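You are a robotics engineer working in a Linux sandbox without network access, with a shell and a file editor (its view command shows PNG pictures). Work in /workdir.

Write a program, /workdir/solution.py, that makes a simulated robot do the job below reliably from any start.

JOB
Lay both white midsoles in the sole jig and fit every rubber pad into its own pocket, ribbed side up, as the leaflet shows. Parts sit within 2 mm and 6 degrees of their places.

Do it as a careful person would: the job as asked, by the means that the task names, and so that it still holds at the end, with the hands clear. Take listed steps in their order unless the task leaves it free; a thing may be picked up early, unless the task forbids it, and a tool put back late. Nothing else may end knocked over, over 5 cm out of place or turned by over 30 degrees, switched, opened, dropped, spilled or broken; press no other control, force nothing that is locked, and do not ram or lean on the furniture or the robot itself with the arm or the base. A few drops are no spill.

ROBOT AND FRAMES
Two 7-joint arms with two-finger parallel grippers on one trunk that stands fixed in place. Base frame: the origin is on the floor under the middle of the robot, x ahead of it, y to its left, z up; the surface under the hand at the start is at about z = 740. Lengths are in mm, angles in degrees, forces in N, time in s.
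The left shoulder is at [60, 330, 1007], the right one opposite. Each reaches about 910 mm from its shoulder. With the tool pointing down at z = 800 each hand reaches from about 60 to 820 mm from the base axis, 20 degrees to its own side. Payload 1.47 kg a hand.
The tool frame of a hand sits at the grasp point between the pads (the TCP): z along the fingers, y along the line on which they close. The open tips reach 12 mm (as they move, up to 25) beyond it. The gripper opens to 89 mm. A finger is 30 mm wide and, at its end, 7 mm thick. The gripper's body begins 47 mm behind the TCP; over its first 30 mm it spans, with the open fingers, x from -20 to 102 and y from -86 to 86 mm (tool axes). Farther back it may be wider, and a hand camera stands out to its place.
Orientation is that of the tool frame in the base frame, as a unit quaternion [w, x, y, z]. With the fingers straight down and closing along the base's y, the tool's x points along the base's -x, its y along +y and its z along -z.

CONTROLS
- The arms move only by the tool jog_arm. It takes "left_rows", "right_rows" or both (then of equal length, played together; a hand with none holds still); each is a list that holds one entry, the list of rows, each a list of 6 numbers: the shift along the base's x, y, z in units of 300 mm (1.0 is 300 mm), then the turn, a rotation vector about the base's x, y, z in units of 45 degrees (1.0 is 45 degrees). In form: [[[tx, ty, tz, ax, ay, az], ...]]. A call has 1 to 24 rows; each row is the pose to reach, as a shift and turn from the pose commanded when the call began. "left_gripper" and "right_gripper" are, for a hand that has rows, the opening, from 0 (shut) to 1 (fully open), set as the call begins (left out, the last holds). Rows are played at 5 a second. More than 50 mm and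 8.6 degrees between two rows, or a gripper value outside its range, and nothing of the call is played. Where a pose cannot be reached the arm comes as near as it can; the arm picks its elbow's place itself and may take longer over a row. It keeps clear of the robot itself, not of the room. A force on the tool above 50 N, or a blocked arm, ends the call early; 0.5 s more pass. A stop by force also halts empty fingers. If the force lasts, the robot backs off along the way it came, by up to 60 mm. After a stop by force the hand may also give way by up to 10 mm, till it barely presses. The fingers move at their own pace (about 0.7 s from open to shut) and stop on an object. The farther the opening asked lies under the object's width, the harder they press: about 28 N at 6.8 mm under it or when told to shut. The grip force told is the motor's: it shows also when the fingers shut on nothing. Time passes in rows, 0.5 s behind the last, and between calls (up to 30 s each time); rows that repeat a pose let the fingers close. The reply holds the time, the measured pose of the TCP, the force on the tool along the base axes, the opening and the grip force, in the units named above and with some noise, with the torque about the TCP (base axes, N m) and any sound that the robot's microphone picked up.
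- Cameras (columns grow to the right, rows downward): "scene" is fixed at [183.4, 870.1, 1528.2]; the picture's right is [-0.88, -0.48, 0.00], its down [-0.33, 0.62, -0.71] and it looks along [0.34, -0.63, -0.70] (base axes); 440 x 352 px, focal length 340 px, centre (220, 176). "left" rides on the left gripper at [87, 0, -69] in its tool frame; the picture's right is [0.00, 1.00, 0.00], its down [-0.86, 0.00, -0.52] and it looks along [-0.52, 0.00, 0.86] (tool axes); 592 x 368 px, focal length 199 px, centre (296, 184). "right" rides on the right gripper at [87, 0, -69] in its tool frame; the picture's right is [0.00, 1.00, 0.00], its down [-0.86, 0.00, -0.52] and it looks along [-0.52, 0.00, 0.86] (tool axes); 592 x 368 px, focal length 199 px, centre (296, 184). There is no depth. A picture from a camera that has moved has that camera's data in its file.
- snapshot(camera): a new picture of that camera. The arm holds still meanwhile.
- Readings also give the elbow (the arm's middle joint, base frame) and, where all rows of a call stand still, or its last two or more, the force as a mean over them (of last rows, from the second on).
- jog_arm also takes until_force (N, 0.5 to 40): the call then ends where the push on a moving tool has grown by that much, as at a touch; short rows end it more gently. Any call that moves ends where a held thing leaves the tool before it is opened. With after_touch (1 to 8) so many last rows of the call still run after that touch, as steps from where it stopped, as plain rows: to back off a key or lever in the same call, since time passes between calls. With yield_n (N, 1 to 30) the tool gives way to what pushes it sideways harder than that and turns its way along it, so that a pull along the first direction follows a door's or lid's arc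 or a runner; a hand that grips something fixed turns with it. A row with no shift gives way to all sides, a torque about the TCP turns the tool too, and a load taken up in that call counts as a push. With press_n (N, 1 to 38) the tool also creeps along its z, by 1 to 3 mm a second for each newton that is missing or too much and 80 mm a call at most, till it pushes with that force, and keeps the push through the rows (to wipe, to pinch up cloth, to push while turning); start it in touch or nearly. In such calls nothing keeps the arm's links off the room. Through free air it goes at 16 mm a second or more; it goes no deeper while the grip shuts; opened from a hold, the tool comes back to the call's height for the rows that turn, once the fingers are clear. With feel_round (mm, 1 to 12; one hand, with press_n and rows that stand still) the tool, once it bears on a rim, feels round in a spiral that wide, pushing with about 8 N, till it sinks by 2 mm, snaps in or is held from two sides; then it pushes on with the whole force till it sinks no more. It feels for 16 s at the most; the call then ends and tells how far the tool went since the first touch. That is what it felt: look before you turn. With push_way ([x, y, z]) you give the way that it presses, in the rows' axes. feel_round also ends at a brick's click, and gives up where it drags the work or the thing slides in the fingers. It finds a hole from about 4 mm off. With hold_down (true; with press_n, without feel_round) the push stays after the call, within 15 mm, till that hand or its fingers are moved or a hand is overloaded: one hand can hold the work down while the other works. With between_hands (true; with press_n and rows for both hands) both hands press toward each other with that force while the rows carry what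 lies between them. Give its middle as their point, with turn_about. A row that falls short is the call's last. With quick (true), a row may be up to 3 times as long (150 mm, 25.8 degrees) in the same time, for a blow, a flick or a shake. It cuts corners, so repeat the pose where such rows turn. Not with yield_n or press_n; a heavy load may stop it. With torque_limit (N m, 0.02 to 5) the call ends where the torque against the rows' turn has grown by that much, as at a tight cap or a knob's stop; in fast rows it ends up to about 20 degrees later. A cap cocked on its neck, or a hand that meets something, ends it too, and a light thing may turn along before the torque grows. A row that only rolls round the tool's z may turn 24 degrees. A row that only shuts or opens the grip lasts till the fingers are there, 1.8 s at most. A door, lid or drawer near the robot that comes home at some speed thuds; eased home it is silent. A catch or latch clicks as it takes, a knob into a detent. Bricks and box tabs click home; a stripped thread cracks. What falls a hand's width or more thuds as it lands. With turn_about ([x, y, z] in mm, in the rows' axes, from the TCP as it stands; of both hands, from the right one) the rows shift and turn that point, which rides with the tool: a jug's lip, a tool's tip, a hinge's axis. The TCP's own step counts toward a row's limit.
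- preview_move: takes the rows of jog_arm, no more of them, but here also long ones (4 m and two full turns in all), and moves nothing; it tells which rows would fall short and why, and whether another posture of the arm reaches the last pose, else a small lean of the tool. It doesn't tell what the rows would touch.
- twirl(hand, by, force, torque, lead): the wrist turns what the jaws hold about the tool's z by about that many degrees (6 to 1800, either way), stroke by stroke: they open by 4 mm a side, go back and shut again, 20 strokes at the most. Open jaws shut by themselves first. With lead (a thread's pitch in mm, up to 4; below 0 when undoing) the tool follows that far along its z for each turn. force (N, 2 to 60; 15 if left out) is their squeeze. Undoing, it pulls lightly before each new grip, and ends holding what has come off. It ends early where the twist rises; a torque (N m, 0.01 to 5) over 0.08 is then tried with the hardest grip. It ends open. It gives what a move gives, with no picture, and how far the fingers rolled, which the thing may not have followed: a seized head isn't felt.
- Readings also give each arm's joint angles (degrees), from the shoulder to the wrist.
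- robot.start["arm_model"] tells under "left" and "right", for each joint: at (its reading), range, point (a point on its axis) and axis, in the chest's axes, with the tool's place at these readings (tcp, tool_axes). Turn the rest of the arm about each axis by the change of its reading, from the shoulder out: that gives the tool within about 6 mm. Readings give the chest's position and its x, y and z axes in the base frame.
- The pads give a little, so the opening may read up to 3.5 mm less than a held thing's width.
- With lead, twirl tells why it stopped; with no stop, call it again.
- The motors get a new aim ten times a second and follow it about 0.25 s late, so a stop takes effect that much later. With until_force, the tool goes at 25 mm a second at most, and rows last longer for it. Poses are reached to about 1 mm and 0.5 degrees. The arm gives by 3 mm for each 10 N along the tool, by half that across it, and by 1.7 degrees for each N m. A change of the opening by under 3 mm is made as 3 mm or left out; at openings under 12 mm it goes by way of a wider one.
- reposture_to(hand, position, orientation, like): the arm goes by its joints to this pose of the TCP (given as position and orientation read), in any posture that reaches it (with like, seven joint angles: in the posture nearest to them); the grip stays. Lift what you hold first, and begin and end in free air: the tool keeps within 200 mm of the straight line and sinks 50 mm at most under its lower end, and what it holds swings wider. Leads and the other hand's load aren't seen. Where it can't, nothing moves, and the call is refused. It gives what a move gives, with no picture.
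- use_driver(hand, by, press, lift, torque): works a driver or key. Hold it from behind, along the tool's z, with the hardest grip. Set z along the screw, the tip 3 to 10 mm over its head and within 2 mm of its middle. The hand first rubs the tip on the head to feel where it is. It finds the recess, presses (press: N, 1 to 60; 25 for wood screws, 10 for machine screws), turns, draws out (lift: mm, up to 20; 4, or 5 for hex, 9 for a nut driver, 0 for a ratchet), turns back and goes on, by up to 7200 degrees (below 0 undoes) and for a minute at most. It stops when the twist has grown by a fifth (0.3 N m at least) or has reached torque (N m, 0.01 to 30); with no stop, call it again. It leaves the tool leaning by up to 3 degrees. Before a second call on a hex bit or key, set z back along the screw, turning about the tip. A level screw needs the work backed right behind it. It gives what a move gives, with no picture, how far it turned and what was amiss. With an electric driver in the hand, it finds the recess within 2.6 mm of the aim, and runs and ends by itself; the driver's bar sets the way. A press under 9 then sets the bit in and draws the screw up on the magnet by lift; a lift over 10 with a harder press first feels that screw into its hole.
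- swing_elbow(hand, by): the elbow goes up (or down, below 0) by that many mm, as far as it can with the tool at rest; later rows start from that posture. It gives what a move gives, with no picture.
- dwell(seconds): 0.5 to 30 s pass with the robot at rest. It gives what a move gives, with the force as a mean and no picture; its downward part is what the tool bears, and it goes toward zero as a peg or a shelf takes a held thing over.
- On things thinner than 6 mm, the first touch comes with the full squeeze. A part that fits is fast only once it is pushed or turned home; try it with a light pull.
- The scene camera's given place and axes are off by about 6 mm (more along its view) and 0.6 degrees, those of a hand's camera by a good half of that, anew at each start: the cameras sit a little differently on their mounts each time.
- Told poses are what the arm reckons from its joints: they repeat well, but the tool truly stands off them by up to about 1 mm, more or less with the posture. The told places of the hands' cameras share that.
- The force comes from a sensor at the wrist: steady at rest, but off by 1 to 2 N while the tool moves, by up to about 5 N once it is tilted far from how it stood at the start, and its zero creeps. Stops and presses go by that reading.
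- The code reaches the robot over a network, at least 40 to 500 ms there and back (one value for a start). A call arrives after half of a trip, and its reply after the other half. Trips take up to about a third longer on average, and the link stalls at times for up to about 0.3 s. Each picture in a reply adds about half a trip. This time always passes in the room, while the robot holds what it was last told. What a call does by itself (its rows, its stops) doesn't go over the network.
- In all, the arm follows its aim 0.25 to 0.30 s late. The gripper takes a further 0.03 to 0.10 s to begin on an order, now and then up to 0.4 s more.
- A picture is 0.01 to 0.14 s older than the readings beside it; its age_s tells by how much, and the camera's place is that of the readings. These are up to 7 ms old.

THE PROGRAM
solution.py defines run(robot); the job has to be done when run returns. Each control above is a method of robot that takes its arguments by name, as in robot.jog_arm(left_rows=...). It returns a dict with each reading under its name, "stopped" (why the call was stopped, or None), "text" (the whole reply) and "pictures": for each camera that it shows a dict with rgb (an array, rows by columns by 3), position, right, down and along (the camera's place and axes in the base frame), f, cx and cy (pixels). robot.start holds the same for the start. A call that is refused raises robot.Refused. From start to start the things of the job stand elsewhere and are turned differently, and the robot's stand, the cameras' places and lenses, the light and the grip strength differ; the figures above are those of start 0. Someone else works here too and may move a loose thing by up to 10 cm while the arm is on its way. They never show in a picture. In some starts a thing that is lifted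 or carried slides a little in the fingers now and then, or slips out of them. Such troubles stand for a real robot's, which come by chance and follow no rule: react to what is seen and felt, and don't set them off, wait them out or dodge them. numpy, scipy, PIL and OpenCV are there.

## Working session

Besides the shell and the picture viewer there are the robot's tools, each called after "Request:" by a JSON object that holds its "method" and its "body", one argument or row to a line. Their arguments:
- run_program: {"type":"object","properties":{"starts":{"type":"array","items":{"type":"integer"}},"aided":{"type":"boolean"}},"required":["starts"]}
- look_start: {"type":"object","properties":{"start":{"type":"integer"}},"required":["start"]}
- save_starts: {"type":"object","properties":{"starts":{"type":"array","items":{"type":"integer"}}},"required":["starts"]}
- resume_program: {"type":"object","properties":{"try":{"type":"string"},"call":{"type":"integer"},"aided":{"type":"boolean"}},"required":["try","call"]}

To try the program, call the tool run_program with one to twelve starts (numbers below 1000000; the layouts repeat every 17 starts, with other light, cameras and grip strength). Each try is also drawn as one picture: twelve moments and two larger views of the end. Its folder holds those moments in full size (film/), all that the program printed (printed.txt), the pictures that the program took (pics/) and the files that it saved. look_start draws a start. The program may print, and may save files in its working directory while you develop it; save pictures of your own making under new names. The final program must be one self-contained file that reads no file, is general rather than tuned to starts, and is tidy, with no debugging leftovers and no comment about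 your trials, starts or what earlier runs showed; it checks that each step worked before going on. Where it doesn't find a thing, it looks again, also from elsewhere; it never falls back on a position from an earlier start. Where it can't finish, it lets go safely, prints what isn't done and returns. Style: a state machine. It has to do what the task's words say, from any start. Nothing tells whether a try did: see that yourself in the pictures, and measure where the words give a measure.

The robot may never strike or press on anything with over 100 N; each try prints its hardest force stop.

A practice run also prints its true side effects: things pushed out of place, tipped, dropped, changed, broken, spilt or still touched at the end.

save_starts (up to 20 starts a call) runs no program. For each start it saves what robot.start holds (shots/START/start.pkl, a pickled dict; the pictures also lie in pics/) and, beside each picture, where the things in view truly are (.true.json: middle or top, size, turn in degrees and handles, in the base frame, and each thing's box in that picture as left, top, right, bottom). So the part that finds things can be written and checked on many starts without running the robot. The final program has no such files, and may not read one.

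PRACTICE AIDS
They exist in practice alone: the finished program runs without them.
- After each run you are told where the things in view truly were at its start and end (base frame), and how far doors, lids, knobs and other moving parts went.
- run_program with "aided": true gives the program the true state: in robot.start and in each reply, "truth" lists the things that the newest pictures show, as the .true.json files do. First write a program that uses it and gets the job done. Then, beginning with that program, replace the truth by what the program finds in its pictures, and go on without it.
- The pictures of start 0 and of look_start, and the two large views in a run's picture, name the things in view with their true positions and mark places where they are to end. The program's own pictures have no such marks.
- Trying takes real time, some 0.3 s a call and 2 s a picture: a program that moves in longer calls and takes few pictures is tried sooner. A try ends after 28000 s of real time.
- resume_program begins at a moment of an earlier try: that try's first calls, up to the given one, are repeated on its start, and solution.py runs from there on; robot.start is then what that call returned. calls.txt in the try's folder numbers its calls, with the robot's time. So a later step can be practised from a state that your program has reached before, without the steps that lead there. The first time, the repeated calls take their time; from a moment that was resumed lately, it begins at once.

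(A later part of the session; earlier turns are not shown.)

```bash
cd /workdir && cat src/b_vision.py src/c_arm.py
```

```text
# ---------------------------------------------------------------- seeing

Fit = namedtuple('Fit', 'place quality count misfit')
# Points of a model, the pixels where they were found, the pixel normals, how clear each is, pixels per mm, polarity.
Trace = namedtuple('Trace', 'points pixels across weight scale rise')


def fill(mask, polygon, value):
    cv2.fillPoly(mask, [np.round(np.clip(polygon, -2e4, 2e4) * 16).astype(np.int32)], value, cv2.LINE_8, 4)


def blur(image, sigma):
    return cv2.GaussianBlur(image, (0, 0), sigma)


class Sheet:
    """A level square raster in the base frame; columns run along x, rows along y."""

    def __init__(self, centre, half, z, cell):
        self.cell, self.z, self.size = cell, z, 2 * int(half / cell) + 1
        self.origin = np.asarray(centre[:2], float) - cell * (self.size // 2)

    def points(self):
        x, y = np.meshgrid(*(start + self.cell * np.arange(self.size) for start in self.origin))
        return np.dstack([x, y, np.full_like(x, self.z)])

    def cells(self, xy):
        return (np.asarray(xy) - self.origin) / self.cell

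    def xy(self, column, row):
        return self.origin + self.cell * np.array([column, row], float)

    def values(self, raster, points):
        cells = np.clip(np.round(self.cells(points[..., :2])), 0, self.size - 1).astype(int)
        return raster[cells[..., 1], cells[..., 0]]


class View:
    """A picture with its camera, corrected for how the camera sits on its mount."""

    def __init__(self, picture, told, mount):
        self.rgb = picture['rgb'].astype(np.float32)
        self.free = np.ones(self.rgb.shape[:2], np.uint8)
        self.focal, self.middle = picture['f'], np.array([picture['cx'], picture['cy']]) - 0.5
        self.told = told
        self.eye, self.axes = self.camera(mount)

    def camera(self, mount):
        eye, axes = self.told
        return eye + mount[:3] @ axes, rotation(mount[3:]) @ axes

    def local(self, points):
        return (points - self.eye) @ self.axes.T

    def project(self, points):
        local = self.local(points)
        return self.middle + self.focal * local[..., :2] / np.maximum(local[..., 2:], 1.0)

    def hide(self, solid, margin=2):
        """Marks what a convex solid covers as not to be used."""
        cover = np.zeros_like(self.free)
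        fill(cover, hull_of(self.project(solid)), 1)
        self.free = self.free & (cv2.dilate(cover, np.ones((2 * margin + 1,) * 2, np.uint8)) == 0)

    def sample(self, pixels):
        grid = np.clip(pixels, -9, 9999).astype(np.float32)
        values = cv2.remap(self.rgb, grid, None, cv2.INTER_CUBIC, borderMode=cv2.BORDER_REPLICATE)
        return np.maximum(values, 1.0), cv2.remap(self.free, grid, None, cv2.INTER_NEAREST) > 0

    def from_above(self, sheet, slant=62):
        """The picture laid onto a level sheet, and where it is valid."""
        points = sheet.points()
        values, valid = self.sample(self.project(points))
        radius = (self.eye[2] - sheet.z) * np.tan(np.radians(slant))
        return values, valid & (np.linalg.norm(points[..., :2] - self.eye[:2], axis=2) < radius)

    def trace(self, edges, place, reach):
        """Looks for edges within reach of where they should be."""
        return Trace(*map(np.concatenate, zip(*(self._trace(edge, place, reach) for edge in edges))))

    def _trace(self, edge, place, reach):
        normals = at_height(edge.normals, 0) @ attitude(place).T
        facing = ((self.eye - to_world(place, at_height(edge.points, edge.z))) * normals).sum(1) > 0
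        points = at_height(edge.points, np.where(facing, edge.foot, edge.z))
        world = to_world(place, points)
        pixels = self.project(world)
        tangent = self.project(world + np.cross(attitude(place)[:, 2], normals) * 0.2) - pixels
        across = tangent[:, ::-1] * (1, -1) / (np.linalg.norm(tangent, axis=1)[:, None] + 1e-9)
        scale = ((self.project(world + normals * 0.2) - pixels) * across).sum(1) / 0.2
        across, scale = across * np.sign(scale)[:, None], np.abs(scale)
        limit = np.clip(reach * scale, 1.2, 20)
        steps = np.arange(-np.ceil(limit.max()) - 4, np.ceil(limit.max()) + 4.1, 0.25)
        colours, valid = self.sample(pixels[:, None] + steps[:, None] * across[:, None])
        values = colours @ edge.channel / colours.mean((1, 2))[:, None]
        rise = np.full(len(points), {'rise': 1.0, 'fall': -1.0}.get(edge.look, 0.0))
        if rise.any():
            answer = gaussian_filter1d(values, 3.0, order=1) * 8 * rise[:, None]
        else:
            sigma = 4 * np.clip(0.6 * np.median(scale), 0.8, 2)
            answer = gaussian_filter1d(values, sigma, order=2) * sigma ** 2 * (2 if edge.look == 'dark' else -2)
        spread = np.abs(steps) / limit[:, None]
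        best = np.where(spread <= 1, answer * (1 - 0.4 * spread ** 2), -9).argmax(1)
        before, peak, after = (answer[np.arange(len(best)), best + k] for k in (-1, 0, 1))
        bend = np.maximum(2 * peak - before - after, 1e-9)
        offset = steps[best] + 0.25 * np.clip((after - before) / (2 * bend), -1, 1)
        seen = (valid | (np.abs(steps) > np.minimum(limit, 3)[:, None] + 1)).all(1) & valid[np.arange(len(best)), best]
        weight = np.clip((peak - 0.015) / 0.05, 0, 1)
        return [part[seen] for part in (points, pixels + offset[:, None] * across, across, weight, scale, rise)]


def fit_edges(views, edges, start, spread, reaches, turn=0.0):
    """Moves a model from start until its edges meet those in the pictures.

    spread is the doubt in each number of the place, with x and y turned by `turn`. Blur makes dark things look a
    little larger or smaller; that swell, in pixels, is found along with the place.
    """
    ways = np.diag(np.maximum([*spread, 0.4], 1e-4))
    ways[:2, :2] = turned(ways[:2, :2], turn)
    first, steps = np.r_[start, 0.0], np.zeros(7)

    def gaps(found, at):
        return np.concatenate([((view.project(to_world(at[:6], trace.points)) - trace.pixels) * trace.across).sum(1)
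                               + at[6] * trace.rise for view, trace in zip(views, found)])

    for reach in (*reaches, None):
        guess = first + steps @ ways
        found = [view.trace(edges, guess[:6], reach or 2.2) for view in views]
        weight, scale = np.concatenate([(trace.weight, trace.scale) for trace in found], 1)
        if weight.sum() < 12:
            return Fit(guess[:6], 0.0, len(weight), 9.0)
        for _ in range(3 if reach else 0):
            guess = first + steps @ ways
            gap = gaps(found, guess)
            slope = np.column_stack([(gaps(found, guess + 0.01 * way) - gap) / 0.01 for way in ways])
            trust = weight / (1 + (gap / np.maximum(0.3 * reach * scale, 0.4)) ** 2) * 100 / weight.sum()
            stiffness = slope.T @ (slope * trust[:, None]) + np.eye(7)
            steps = steps - np.linalg.solve(stiffness, slope.T @ (trust * gap) + steps)
    gap = np.abs(gaps(found, guess)) / np.maximum(scale, 1.3)
    return Fit(guess[:6], float(np.mean((gap < 0.6) & (weight > 0.3))), len(gap),
               float(np.average(np.minimum(gap, 1.2) ** 2, weights=weight)))


def band_pass(image, valid, fine, coarse):
    mask = valid.astype(np.float32)
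    return mask * (blur(image * mask, fine) / (blur(mask, fine) + 1e-6)
                   - blur(image * mask, coarse) / (blur(mask, coarse) + 1e-6))


@lru_cache(maxsize=None)
def pattern(shape, cell, coarse):
    """How a part looks from above after band_pass, and the area that counts; drawn four times finer."""
    sheet = Sheet((0, 0), shape.radius + 4 * coarse, 0, cell / 4)
    image, area = np.zeros((2, sheet.size, sheet.size), np.float32)
    for polygon, shade in shape.shades:
        fill(image, sheet.cells(polygon), shade)
    fill(area, sheet.cells(shape.outline), 1)
    area = cv2.dilate(area, cv2.getStructuringElement(cv2.MORPH_ELLIPSE, (2 * int(1.2 * coarse / sheet.cell) + 1,) * 2))
    return (blur(image, 3.5) - blur(image, coarse / sheet.cell)) * area, area


def match(image, valid, shape, sheet, yaws, coarse):
    """Slides and turns a part's pattern over an image on the sheet: (score, place) for each yaw, the best first."""
    image = np.clip(band_pass(image.astype(np.float32), valid, 0.7, coarse / sheet.cell), -0.25, 0.25)
    fine, area = pattern(shape, sheet.cell, coarse)
    half, flags = int((shape.radius + 1.5 * coarse) / sheet.cell), cv2.INTER_LINEAR | cv2.WARP_INVERSE_MAP
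    results = []
    for yaw in yaws:
        c, s = 4 * heading(yaw)
        warp = np.array([[c, s, len(fine) // 2 - half * (c + s)], [-s, c, len(fine) // 2 - half * (c - s)]])
        kernel, support = (cv2.warpAffine(part, warp, (2 * half + 1,) * 2, flags=flags) for part in (fine, area))
        energy = cv2.filter2D(image ** 2 + 1e-4, -1, support, borderType=cv2.BORDER_CONSTANT)
        score = cv2.filter2D(image, -1, kernel, borderType=cv2.BORDER_CONSTANT)
        score /= np.sqrt(np.maximum(energy, 1e-4 * support.sum()) * (kernel ** 2).sum())
        _, best, _, cell = cv2.minMaxLoc(score)
        results.append((best, flat_place(sheet.xy(*cell), sheet.z - shape.height, yaw)))
    return sorted(results, key=lambda result: -result[0])

# ---------------------------------------------------------------- the arms

FULL_OPENING = 88.9
TIP_AT_OPENING = {0: 24.4, 12.9: 25.1, 26.9: 24.9, 39.9: 24.3, 52.8: 22.5, 70.7: 18.4, FULL_OPENING: 12.2}
SHOULDER, WRIST_BACK, WRIST_OUT, STRETCH = np.array([60.0, 330.0, 1007.0]), 247.0, 76.0, 640.0
POINTING_DOWN = np.diag([-1.0, 1.0, -1.0])


def tip_length(opening):
    """How far the finger tips reach beyond the TCP."""
    return float(np.interp(opening, *zip(*TIP_AT_OPENING.items())))


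def block(xs, ys, zs):
    return np.array(list(product(xs, ys, zs)), float)


def finger_solids(opening):
    """The fingers and their levers as convex solids in the tool frame."""
    tip, face = tip_length(opening), opening / 2
    solids = [block((-15, 15), (face, face + 7), (tip, tip - 12)),
              block((-15, 15), (face, face + 12.5), (tip - 11, tip - 44)),
              np.vstack([block((-16, 16), (face + 4, face + 24), (tip - 34, tip - 50)),
                         block((-16, 16), (5, min(face + 51, 86)), (-47, -62))])]
    return solids + [solid * (1, -1, 1) for solid in solids]


def finger_points(opening):
    """Points all round the ends of both fingers, in the tool frame."""
    tip, face = tip_length(opening), opening / 2
    finger = np.vstack([block(range(-15, 16, 6), (face, face + 7), tip - np.array([0, 4, 8])),
                        block(range(-15, 16, 6), (face, face + 12.5), tip - np.array([11, 20, 30, 40]))])
    return np.vstack([finger, finger * (1, -1, 1)])


FINGER_FACE = block(np.arange(-15, 15.1), (0,), np.arange(-12, 0.1, 0.5))
PALM = block((-26, 26), (-55, 55), (-47, -90))
HAND_BULK = np.vstack([block((-26, 0, 26), (-55, -20, 20, 55), (-47, -68)),
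                       block((-38, 0, 38), (-55, -20, 20, 55), (-90, -120, -150)),
                       block((60, 85, 110), (-13, 13), (-63, -97)), block((-58,), (-20, 20), (-80, -117)),
                       block((-42, 0, 42), (-42, 0, 42), (-180, -215, -250, -290))])


class Pose(namedtuple('Pose', 'xyz yaw lean')):
    """A tool pose. At yaw 0 the camera rides on the robot's side; lean is the way and angle the tips swing out."""

    @property
    def axes(self):
        return rotation((self.lean[1], -self.lean[0], 0)) @ rotation((0, 0, self.yaw)) @ POINTING_DOWN

    def moved(self, x=0.0, y=0.0, z=0.0):
        return self._replace(xyz=self.xyz + (x, y, z))

    def at_z(self, z):
        return self.moved(z=z - self.xyz[2])

    def world(self, points):
        return np.asarray(points, float) @ self.axes.T + self.xyz

    def toward(self, other, share):
        return Pose(*(a + (b - a) * share for a, b in zip(self, other)))

    def gap_to(self, other):
        return float(np.abs(np.hstack(self) - np.hstack(other)).max())

    def steps_to(self, other, stride, turn):
        angle = abs(other.yaw - self.yaw) + np.linalg.norm(other.lean - self.lean)
        count = int(max(1, np.ceil(np.linalg.norm(other.xyz - self.xyz) / stride), np.ceil(angle / turn)))
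        return [self.toward(other, (k + 1) / count) for k in range(count)]

    def overhang(self, opening):
        """How far the lowest corner of the fingers lies under the TCP."""
        return self.xyz[2] - self.world(np.vstack(finger_solids(opening)[::3]))[:, 2].min()


def upright(xyz, yaw):
    return Pose(np.array(xyz, float), float(yaw), np.zeros(2))


def pose_from(xyz, axes, near_yaw):
    lean = np.degrees(np.arctan2(np.linalg.norm(axes[:2, 2]), -axes[2, 2])) * heading(bearing(axes[:, 2]))
    yaw = -bearing(Pose(xyz, 0.0, lean).axes.T @ axes[:, 0])
    return Pose(xyz, near_yaw + wrap(yaw - near_yaw), lean)


class Arm:
    def __init__(self, robot, name):
        self.robot, self.name, self.side = robot, name, 1 if name == 'left' else -1
        self.shoulder = SHOULDER * (1, self.side, 1)
        self.reply, self.mount = robot.start, np.zeros(6)
        turn = self.side * (self.read('joint angles')[6] + 180)
        self.aim = upright(self.read('position'), self.outward(self.read('position')) + turn)
        self.aim = self.home = self.pose
        camera = robot.start['pictures'][name]
        axes = Rotation.from_matrix([camera['right'], camera['down'], camera['along']]).as_matrix()
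        self.eye, self.lens = (camera['position'] - self.aim.xyz) @ self.aim.axes, axes @ self.aim.axes

    def read(self, what):
        return np.array(self.reply[f'{self.name}_{what}'], float)

    @property
    def opening(self):
        return float(self.read('gripper_width'))

    @property
    def pose(self):
        axes = Rotation.from_quat(np.roll(self.read('orientation'), -1)).as_matrix()
        return pose_from(self.read('position'), axes, self.aim.yaw)

    def outward(self, xy):
        return bearing(np.asarray(xy[:2]) - self.shoulder[:2])

    def unwound(self, pose):
        """The same pose, with its yaw counted within the range of the wrist."""
        out = self.outward(pose.xyz)
        return pose._replace(yaw=out + self.side * (self.side * (pose.yaw - out) % 360))

    def slack(self, pose):
        """How much farther the arm could stretch, and how much farther the wrist could turn."""
        along = pose.axes[:, 2]
        wrist = pose.xyz - WRIST_BACK * along - self.shoulder
        axial = wrist @ along
        radial = np.linalg.norm(wrist - axial * along) - WRIST_OUT
        out = self.outward(pose.xyz)
        turn = self.side * (pose.yaw - out)
        sideways = abs(pose.lean @ heading(out + 90))
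        return min(STRETCH - np.hypot(axial, radial), radial - 130), min(turn, 360 - turn) - 12 - sideways

    def reaches(self, pose):
        return min(self.slack(pose)) >= 0

    def play(self, poses, opening=None, force=None):
        """Runs through the poses, or until a force is felt; returns why it stopped early, if it did."""
        options = {'until_force': force} if force else {}
        if opening is not None:
            options[f'{self.name}_gripper'] = float(np.clip(opening / FULL_OPENING, 0, 1))
        for first in range(0, len(poses), 20):
            part = poses[first:first + 20]
            turns = Rotation.from_matrix([pose.axes @ self.aim.axes.T for pose in part]).as_rotvec(degrees=True)
            rows = [np.r_[(pose.xyz - self.aim.xyz) / 300, turn / 45].tolist() for pose, turn in zip(part, turns)]
            self.reply = self.robot.jog_arm(**{f'{self.name}_rows': [rows]}, **options)
            self.aim = part[-1]
            stopped = self.reply['stopped']
            if stopped or 'out of reach' in self.reply['text'] or (not force and self.pose.gap_to(self.aim) > 4):
                self.aim = self.pose
                return stopped or 'short of its goal'
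        return None

    def move(self, *goals, opening=None, stride=40):
        poses = []
        for begin, goal in zip((self.aim, *goals), goals):
            poses += begin.steps_to(goal, stride, 8)
        return self.play(poses + poses[-1:], opening)

    def set_opening(self, opening):
        self.play([self.aim] * 3, opening)

    def touch(self, goal, force):
        """Goes down toward the goal until the tool meets something, and rests on it; tells whether it did."""
        if self.play(self.aim.steps_to(goal, 1.5, 8), force=force):
            return True
        held_up = self.pose.xyz[2] - self.aim.xyz[2]
        if held_up > 2:
            self.play([self.aim.moved(z=held_up)])
        return held_up > 2

    @property
    def swivel(self):
        """How far the elbow stands to the side of its upright posture."""
        return abs((self.read('elbow') - self.shoulder)[:2] @ heading(self.outward(self.aim.xyz) + 90))

    @property
    def winding(self):
        """How far the upper arm or the forearm is rolled out of its upright posture."""
        return np.abs(self.read('joint angles')[[2, 4]]).max()

    def raise_elbow(self):
        self.reply = self.robot.swing_elbow(hand=self.name, by=300)
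        self.aim = self.pose

    def reposture(self):
        """Takes up the upright posture anew; the tool swings about on the way."""
        out = self.outward(self.aim.xyz)
        like = np.array([-self.side * out, 5, 0, 115, 0, 60, self.side * (self.aim.yaw - out) - 180])
        self.reply = self.robot.reposture_to(hand=self.name, position=self.read('position').tolist(),
                                             orientation=self.read('orientation').tolist(), like=like.tolist())
        self.aim = self.unwound(self.pose)

    def look(self):
        picture, pose = self.robot.snapshot(camera=self.name)['pictures'][self.name], self.pose
        view = View(picture, (pose.world(self.eye), self.lens @ pose.axes.T), self.mount)
        for solid in (*finger_solids(self.opening), PALM):
            view.hide(pose.world(solid), 1 if self.mount.any() else 7)
        return view
```

```bash
cd /workdir && cat src/e_find.py
```

```text
# ---------------------------------------------------------------- finding things

RIBS_SHOW = 0.015  # the least strength of a pattern of ribs


def find_leaflet(views, table):
    """The middle of the leaflet's front edge, found by the dark pictures on its sheet."""
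    sheet = np.array(list(product(np.arange(-200.0, 201, 13), np.arange(8.0, 240, 11))))
    ink = np.max([depth_inside(patch, sheet) for patch in LEAFLET_PATCHES], 0).clip(-3, 3)
    c, s = heading(LEAFLET_LEAN)
    model = np.column_stack([sheet[:, 0], sheet[:, 1] * c, sheet[:, 1] * s])

    def scores(view, corners, yaw):
        points = at_height(corners, table)[:, None] + model @ rotation((0, 0, yaw)).T
        colours, valid = view.sample(view.project(points))
        count, dark = valid.sum(1, keepdims=True) + 1e-6, -np.log(colours[..., 0])
        a, b = ((part - (part * valid).sum(1, keepdims=True) / count) * valid for part in (dark, ink))
        return (a * b).sum(1) / np.sqrt(((a * a).sum(1) + 1) * ((b * b).sum(1) + 1)) * np.sqrt(count[:, 0] / len(ink))

    centre, score = np.array([790.0, 0.0, -90.0]), 0.0
    for spans, steps in (((170, 400, 30), (20, 20, 6)), ((24, 24, 6), (6, 6, 2)), ((6, 6, 2), (1.5, 1.5, 0.5))):
        xs, ys, yaws = (np.arange(c - span, c + span + 0.1, step) for c, span, step in zip(centre, spans, steps))
        corners = np.array(list(product(xs, ys)))
        grid = np.array([np.sort([scores(view, corners, yaw) for view in views], 0)[-2:].mean(0) for yaw in yaws])
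        turn, corner = np.unravel_index(grid.argmax(), grid.shape)
        centre, score = np.r_[corners[corner], yaws[turn]], grid.max()
    return flat_place(centre, table, centre[2]), score


def sheet_before(view, z, cell, half=420):
    """The stretch of table that a camera has well in view."""
    return Sheet(view.eye[:2] + 0.5 * view.axes[2, :2] * (view.eye[2] - z), half, z, cell)


def match_part(view, shape, sheet, yaws):
    """Roughly where the jig or a midsole is on a sheet."""
    colours, valid = view.from_above(sheet)
    channel, coarse = (BLUE, 5.0) if shape.kind == 'sole' else (RED, 7.0)
    return match(np.log(colours @ channel), valid, shape, sheet, yaws, coarse)[0][1]


def find_part(view, shape, sheet, yaws, edges=None):
    """The best fit of the jig or of a midsole that lies level on a sheet."""
    reaches = (4, 2.5, 1.5) if shape.kind == 'sole' else (9, 5, 3, 2)
    start = match_part(view, shape, sheet, yaws)
    return fit_edges([view], edges or shape.edges, start, (8, 8, 4, 4, 0.6, 0.6), reaches)


def share_of_table(view, sheet, taken=()):
    """Each cell's colour as a share of the colour of the bare table around it, and where that is known."""
    colours, valid = view.from_above(sheet)
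    bare = valid.astype(np.float32)
    for outline in taken:
        fill(bare, sheet.cells(grown(outline, 5)), 0)
    small = (sheet.size // 4,) * 2
    logs, bare = (cv2.resize(part, small, interpolation=cv2.INTER_AREA) for part in (np.log(colours), bare))
    weight = bare = (bare > 0.99).astype(np.float32)
    typical = np.median(logs[bare >= bare.max()], 0)
    for sigma in (50, 35, 22):
        sigma /= 4 * sheet.cell
        table = (blur(logs * weight[..., None], sigma) + 1e-3 * typical) / (blur(weight, sigma)[..., None] + 1e-3)
        gap = logs - table
        weight = bare * (0.01 + ((gap.mean(2) > -0.12) & (np.ptp(gap, axis=2) < 0.2))).astype(np.float32)
    return colours / np.exp(cv2.resize(table, (sheet.size,) * 2)), valid


def colour_cells(share, kind):
    """Where the colour is that of this kind of pad."""
    def split(colour):
        return np.log(colour.mean(-1)), colour / colour.mean(-1, keepdims=True)

    (light, tint), (own_light, own_tint) = split(share), split(np.array(COLOURS[kind]))
    off = np.linalg.norm(tint - own_tint, axis=-1)
    if kind == 'outer':
        return (off < 0.1) & (np.abs(light - own_light + 0.04) < 0.28)
    if kind == 'heel':
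        return (off < 0.2) & (light < own_light + 0.45)
    rival = np.min([np.linalg.norm(tint - split(np.array(other))[1], axis=-1) for other in COLOURS.values()], 0)
    return (off < 0.36) & (off <= rival) & (np.abs(light - own_light) < 0.7)


def pad_blobs(view, sheet, taken, kinds=COLOURS):
    """Patches of a pad's colour and size: (kind, xy, score)."""
    share, valid = share_of_table(view, sheet, taken)
    share = blur(share, 1.8 / sheet.cell)
    bare = (np.abs(np.log(share)).max(2) < 0.33) & valid
    blobs = []
    for kind in kinds:
        cells = cv2.morphologyEx((colour_cells(share, kind) & valid).astype(np.uint8), cv2.MORPH_OPEN, np.ones((4, 4)))
        count, labels, stats, middles = cv2.connectedComponentsWithStats(cells)
        area = cv2.contourArea(shape_of(kind).outline.astype(np.float32)) / sheet.cell ** 2
        for label in range(1, count):
            size = np.log(stats[label, cv2.CC_STAT_AREA] / area) - 0.1
            if abs(size) < 0.9:
                away = cv2.distanceTransform((labels != label).astype(np.uint8), cv2.DIST_L2, 3) * sheet.cell
                alone = bare[(away > 7) & (away < 14)].mean()
                blobs.append((kind, sheet.xy(*middles[label]), np.exp(-size ** 2) * (0.2 + 0.8 * alone ** 2)))
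    return blobs


def gather_pads(blobs, table):
    """Joins the sightings from several views. What truly lies on the table is seen at one spot from everywhere."""
    things = []
    for kind, xy, score in sorted(blobs, key=lambda blob: -blob[2]):
        same = [thing for thing in things if thing.kind == kind and np.linalg.norm(thing.place[:2] - xy) < 22]
        if same:
            gap = xy - same[0].place[:2]
            score *= np.exp(-(gap @ gap) / 20 ** 2)
            same[0].place[:2] += gap * score / (same[0].score + score)
            same[0].score += score
        else:
            things.append(Thing(kind, flat_place(xy, table, 0), score=score))
    return things


def rib_direction(grooves, offsets, where=1):
    """The yaw (up to half a turn) of the ribs around the middle of a sheet, and how strongly they show."""
    window = where * np.exp(-(offsets ** 2).sum(2) / (2 * 9.0 ** 2))
    shade = ((grooves - np.average(grooves, weights=window)) * window / window.sum()).ravel()
    yaws = np.arange(0.0, 180, 2)
    phases = offsets.reshape(-1, 2) @ np.array([heading(yaw + 90) for yaw in yaws]).T / GROOVE_PITCH
    strength = np.abs(shade @ np.exp(2j * np.pi * phases))
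    return yaws[strength.argmax()], strength.max()


def grooves_on(view, kind, place):
    """The thin dark lines on top of a pad that lies level about there: a sheet, their depth, and where it is valid."""
    sheet = Sheet(place, shape_of(kind).radius + 12, place[2] + PAD_HEIGHT, 0.7)
    colours, valid = view.from_above(sheet)
    image = blur(np.log(colours @ shape_of(kind).vivid), 0.7).astype(np.float32)
    filled = cv2.morphologyEx(image, cv2.MORPH_CLOSE, cv2.getStructuringElement(cv2.MORPH_ELLIPSE, (7, 7)))
    return sheet, valid * (image - filled), valid


def identify_pad(view, kind, near):
    """Which of the pair lies there, and how: the readings (side, fit), the best first, and how its ribs show."""
    sheet, grooves, valid = grooves_on(view, kind, near)
    yaw, ribs = rib_direction(grooves, sheet.points()[..., :2] - near[:2])
    readings = []
    for side in SIDES if kind not in ALIKE else (1,):
        shape = shape_of(kind, side)
        for _, place in match(grooves, valid, shape, sheet, (yaw, yaw - 180), 3.0):
            by_outline = fit_edges([view], [shape.rim], np.r_[near[:2], place[2:]], (6, 6, 0, 1, 0, 0), (8, 5, 3)).place
            shifts = ((0, 0), (-2, 0), (2, 0), (0, -GROOVE_PITCH), (0, GROOVE_PITCH))
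            fits = [fit_edges([view], [shape.rim, shape.ribs], start, (3, 3, 0, 4, 0, 0), (2, 1.5, 1))
                    for start in (by_outline, *(shifted(place, shift, 0) for shift in shifts))]
            readings.append((side, min(fits, key=lambda fit: fit.misfit)))
    return sorted(readings, key=lambda reading: reading[1].misfit), ribs


class Finder:
    """Finds a part that is astray, in pictures taken from several sides of where it is believed to be."""

    def __init__(self, room, thing):
        self.room, self.thing, self.views = room, thing, []
        self.sheet = Sheet(thing.place, 150, room.table, 1.5)
        self.relief = room.relief(self.sheet, thing)
        self.near = np.r_[thing.place[:2], self.sheet.values(self.relief, thing.place[None])[0] + 8]

    def add(self, view):
        room, thing = self.room, self.thing
        room.hide_fitted(view, [thing.kind])
        for other in (*room.loose, *room.lookalikes):
            if other.kind == thing.kind and other is not thing:
                view.hide(other.solid)
        if room.leaflet is not None:
            view.hide(room.leaflet_solid())
        self.views.append(view)

    def lies_level(self):
        """Whether the part lies flat on the bare table, either way up; its place is then set exactly so."""
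        thing, shape, table = self.thing, self.thing.shape, self.room.table
        middle = shape.middle(thing.place)
        outline = at_height(along_outline(grown(shape.outline, -1), 3)[0], shape.height / 2)
        level = (abs(attitude(thing.place)[2, 2]) > 0.75 and middle[2] < table + shape.height / 2 + 4
                 and self.sheet.values(self.relief, to_world(thing.place, outline)).max() < table + 1)
        if level:
            if tilt_of(thing.place) > 90:
                thing.read_as_overturned()
            thing.place = flat_place(middle, table, thing.place[3])
        return level


class SoleFinder(Finder):
    height = 210

    def right_side_up(self):
        return tilt_of(self.thing.place) < 45

    def find(self):
        thing = self.thing
        starts = [match_part(view, thing.shape, Sheet(self.near, 240, self.room.table + top, 2.5), range(0, 360, 5))
                  for view in self.views for top in (20, 32, 44)]
        for _ in range(3):
            fit = max((fit_edges(self.views, thing.shape.edges, start, (8, 8, 8, 4, 8, 8), (10, 7, 5, 3, 2, 1.5))
                       for start in starts), key=lambda fit: fit.quality * min(fit.count, 500))
            starts = [fit.place + (0, 0, 0, 0, 0, roll) for roll in (0, -12, 12)]
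        if fit.quality > 0.5:
            thing.place = fit.place
            thing.astray = not self.lies_level()
        return fit.quality > 0.5


def sharp_edges(view):
    """For each pixel, how much of a sharp edge it is (0 to 1), as a vector across it. A shadow's edge is soft."""
    logs = np.log(view.rgb + 8)
    fine, coarse = (np.stack(np.gradient(blur(logs, sigma), axis=(1, 0)), 3) for sigma in (0.9, 2.6))
    size = np.linalg.norm(fine, axis=3, keepdims=True) + 1e-6
    strength = np.clip((size - np.linalg.norm(coarse, axis=3, keepdims=True)) / 0.04, 0, 1)
    clearest = strength.argmax(2)[:, :, None]
    return np.take_along_axis(fine * strength / size, clearest, 2)[:, :, 0] * view.free[..., None]


def resting_poses(shape):
    """The ways in which a pad can rest on a level top, on a face or on edge: (axes, height of its middle)."""
    poses = [(np.diag([way, 1.0, way]), shape.height / 2) for way in (1, -1)]
    hull = hull_of(shape.outline)
    for corner, after, normal in zip(hull, np.roll(hull, -1, 0), side_normals(hull)):
        if np.linalg.norm(after - corner) > 6:
            poses.append((rotation((90, 0, 0)) @ rotation((0, 0, -90 - bearing(normal))), corner @ normal))
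    return poses


class PadFinder(Finder):
    height = 150

    def __init__(self, room, thing):
        super().__init__(room, thing)
        self.shape, self.random = shape_of(thing.kind), np.random.default_rng(0)
        self.sheet.z = blur(self.relief, 4) + 8
        self.floor = cv2.erode(self.relief, np.ones((3, 3))) - 0.5
        self.patches, self.row_sums, self.edges = [], [], []

    def add(self, view):
        """Takes in a picture, and moves `near` to where a patch of the pad's colour shows best in all so far."""
        super().add(view)
        likeness, points = self.likeness(view), self.sheet.points()
        self.patches.append(cv2.remap(likeness, view.project(points).astype(np.float32), None, cv2.INTER_LINEAR))
        mean = np.mean(self.patches, 0)
        _, most, _, (column, row) = cv2.minMaxLoc(blur(mean, 4) - 0.5 * (blur(mean, 16) + 1))
        if most > -0.2:
            self.near = points[row, column]
        sums = np.cumsum(likeness, 1)
        self.row_sums.append(sums - sums[:, [int(np.clip(view.project(self.near)[0], 0, sums.shape[1] - 1))]])
        self.edges.append(sharp_edges(view))

    def likeness(self, view):
        """For each pixel: 1 where it has the pad's colour, -1 where not, 0 where that cannot be told."""
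        kind, (colours, valid) = self.thing.kind, view.from_above(self.sheet, 75)
        table = np.percentile(colours[valid & (self.relief < self.room.table + 1)], 65, axis=0)
        share = blur(view.rgb + 1, 0.8) / table
        cells, shaded = colour_cells(share, kind), np.zeros(view.free.shape, bool)
        if kind == 'outer':
            off = [np.ptp(np.log(share / colour), axis=2) for colour in (COLOURS[kind], PLATE_COLOUR, SOLE_COLOUR)]
            grey = (np.argmin(off, 0) == 0) & (off[0] < 0.25)
            cells, shaded = grey & (np.abs(share.mean(2) - 0.5) < 0.17), grey & (share.mean(2) < 0.5)
        cells = cv2.morphologyEx(cells.astype(np.float32), cv2.MORPH_OPEN, np.ones((3, 3)))
        return np.clip(6 * (blur(cells, 1.2) - 0.2), shaded - np.float32(1), 1) * view.free

    def rate(self, middles, axes):
        """Rates many poses at once by the colour within their silhouettes and the edges along them, less a fine for
        sinking into things. Also tells how well the worse of colour and edges bears each pose out (0 to 1)."""
        rim, normals = along_outline(self.shape.outline, 3)
        around, up = middles[:, None] + rim @ axes[:, :, :2].transpose(0, 2, 1), axes[:, None, :, 2] * PAD_HEIGHT
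        area = inside = length = along = 0
        for view, sums, edges in zip(self.views, self.row_sums, self.edges):
            eyes = np.einsum('nj,njk->nk', view.eye - middles, axes)
            facing = eyes[:, :2] @ normals.T > (rim * normals).sum(1)
            corners = view.project(around + np.where(facing == (eyes[:, 2:] > 0), -0.47, 0.47)[..., None] * up)
            steps = np.roll(corners, -1, 1) - corners
            pixels = (corners + steps / 2).astype(np.float32)
            right, down = np.moveaxis(steps, 2, 0) * np.sign((pixels[..., 0] * steps[..., 1]).sum(1, keepdims=True))
            across = cv2.remap(edges, pixels, None, cv2.INTER_LINEAR)
            area += (pixels[..., 0] * down).sum(1)
            inside += (cv2.remap(sums, pixels - np.float32((0.5, 0)), None, cv2.INTER_LINEAR) * down).sum(1)
            length += np.hypot(right, down).sum(1)
            along += np.abs(across[..., 0] * down - across[..., 1] * right).sum(1)
        skin = np.hstack([around - up / 2, around + up / 2, (around + middles[:, None] - up)[:, ::2] / 2])
        sunk = np.clip(self.sheet.values(self.floor, skin) - skin[..., 2], 0, 5).mean(1)
        return inside + 8 * along - 0.7 * sunk * area, np.minimum((1 + inside / area) / 2, along / length)

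    def improve(self, middles, axes, freedom, kept, worth=1.0):
        """Takes the best of many poses and improves them by ever smaller random steps: (score, quality, place)."""
        brood, best = 30, np.argsort(-self.rate(middles, axes)[0])[:kept]
        for step in np.geomspace(3, 0.3, 30):
            noise = self.random.normal(size=(kept * brood, 6)) * step * freedom
            noise[::brood] = 0
            middles = np.repeat(middles[best], brood, 0) + noise[:, :3]
            axes = Rotation.from_rotvec(4 * noise[:, 3:], degrees=True).as_matrix() @ np.repeat(axes[best], brood, 0)
            score, quality = self.rate(middles, axes)
            best = score.reshape(kept, brood).argmax(1) + brood * np.arange(kept)
        top = score.argmax()
        return worth * score[top], quality[top], self.shape.place_around(middles[top], axes[top])

    def fit(self):
        """How well the pad is found, and its place. Poses in which it rests on the table are preferred."""
        count, rests, spread = 4000, resting_poses(self.shape), self.shape.radius / 4
        middles = self.near + self.random.normal(size=(count, 3)) * (spread, spread, 6)
        yaws = Rotation.from_rotvec(self.random.uniform(0, 2 * np.pi, (count, 1)) * (0, 0, 1)).as_matrix()
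        tilts = self.random.normal(size=(count, 3)) * (1, 1, 0) * self.random.choice((0.1, 0.4, 1.0), (count, 1))
        spots, level = middles[::4, :2], (1, 1, 0, 0, 0, 1)
        fits = [self.improve(at_height(spots, self.room.table + height), yaws[::4] @ axes, level, 5)
                for axes, height in rests]
        fits += [self.improve(middles, Rotation.from_rotvec(tilts).as_matrix() @ yaws @ axes, 1, 24, worth=0.9)
                 for axes, _ in rests[:2]]
        return max(fits, key=lambda fit: fit[0])[1:]

    def right_side_up(self):
        """Whether ribs show on the upper face of the pad, which lies about level."""
        thing, strengths = self.thing, []
        for view in self.views:
            sheet, grooves, _ = grooves_on(view, thing.kind, thing.place)
            face = np.zeros(grooves.shape, np.uint8)
            fill(face, sheet.cells(thing.shape.footprint(thing.place)), 1)
            face = cv2.erode(face, np.ones((9, 9)))
            strengths.append(rib_direction(grooves, sheet.points()[..., :2] - thing.place[:2], face)[1])
        return max(strengths) > RIBS_SHOW / 2

    def find(self):
        thing, (quality, place) = self.thing, self.fit()
        if quality < 0.52:
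            return False
        believed, thing.place, thing.side = attitude(thing.place)[:, 2], place, self.shape.side
        if not self.lies_level():
            if attitude(place)[:, 2] @ believed < 0:
                thing.read_as_overturned()
        elif self.right_side_up():
            thing.astray = False
        else:
            thing.read_as_overturned()
        return True


def pocket_filled(view, kind, side, sole):
    """Whether a pocket shows its pad's colour rather than its own."""
    def colour(place, points):
        colours, valid = view.sample(view.project(to_world(place, points))[None])
        return np.log(np.median(colours[valid] if valid.any() else colours[0], 0))

    pad = shape_of(kind, side)
    inside = colour(sole, at_height(pad.seat + 0.6 * along_outline(pad.outline, 2)[0], SOLE_HEIGHT + 3))
    white = colour(sole, at_height(along_outline(grown(shape_of('sole', side).outline, -2.3), 3)[0], SOLE_HEIGHT))
    share = inside - white + np.log(SOLE_COLOUR)
    own, empty = (np.ptp(gap) + 0.15 * abs(gap.mean()) for gap in share - np.log([COLOURS[kind], POCKET_COLOUR]))
    return own < empty


def calibrate_mount(views, places, table):
    """How a camera sits on its mount, from pictures of the jig taken with the wrist turned different ways.

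    Returns the mount, the jig's place and the typical gap in pixels that is left.
    """
    shape, views = shape_of('jig'), [copy(view) for view in views]
    traces = [view.trace(shape.lines.values(), place, 1.5) for view, place in zip(views, places)]

    def gaps(guess):
        jig, parts = flat_place(guess[6:], table, guess[8]), []
        for view, (points, pixels, across, weight, *_) in zip(views, traces):
            view.eye, view.axes = view.camera(guess[:6])
            parts.append(((view.project(to_world(jig, points)) - pixels) * across).sum(1) * np.sqrt(weight))
        return np.concatenate([*parts, guess[:6] / (2, 2, 4, 0.4, 0.4, 0.4)])

    result = least_squares(gaps, np.r_[np.zeros(6), places[0][:2], places[0][3]], loss='soft_l1', f_scale=0.7)
    return result.x[:6], flat_place(result.x[6:], table, result.x[8]), float(np.median(np.abs(result.fun)))
```

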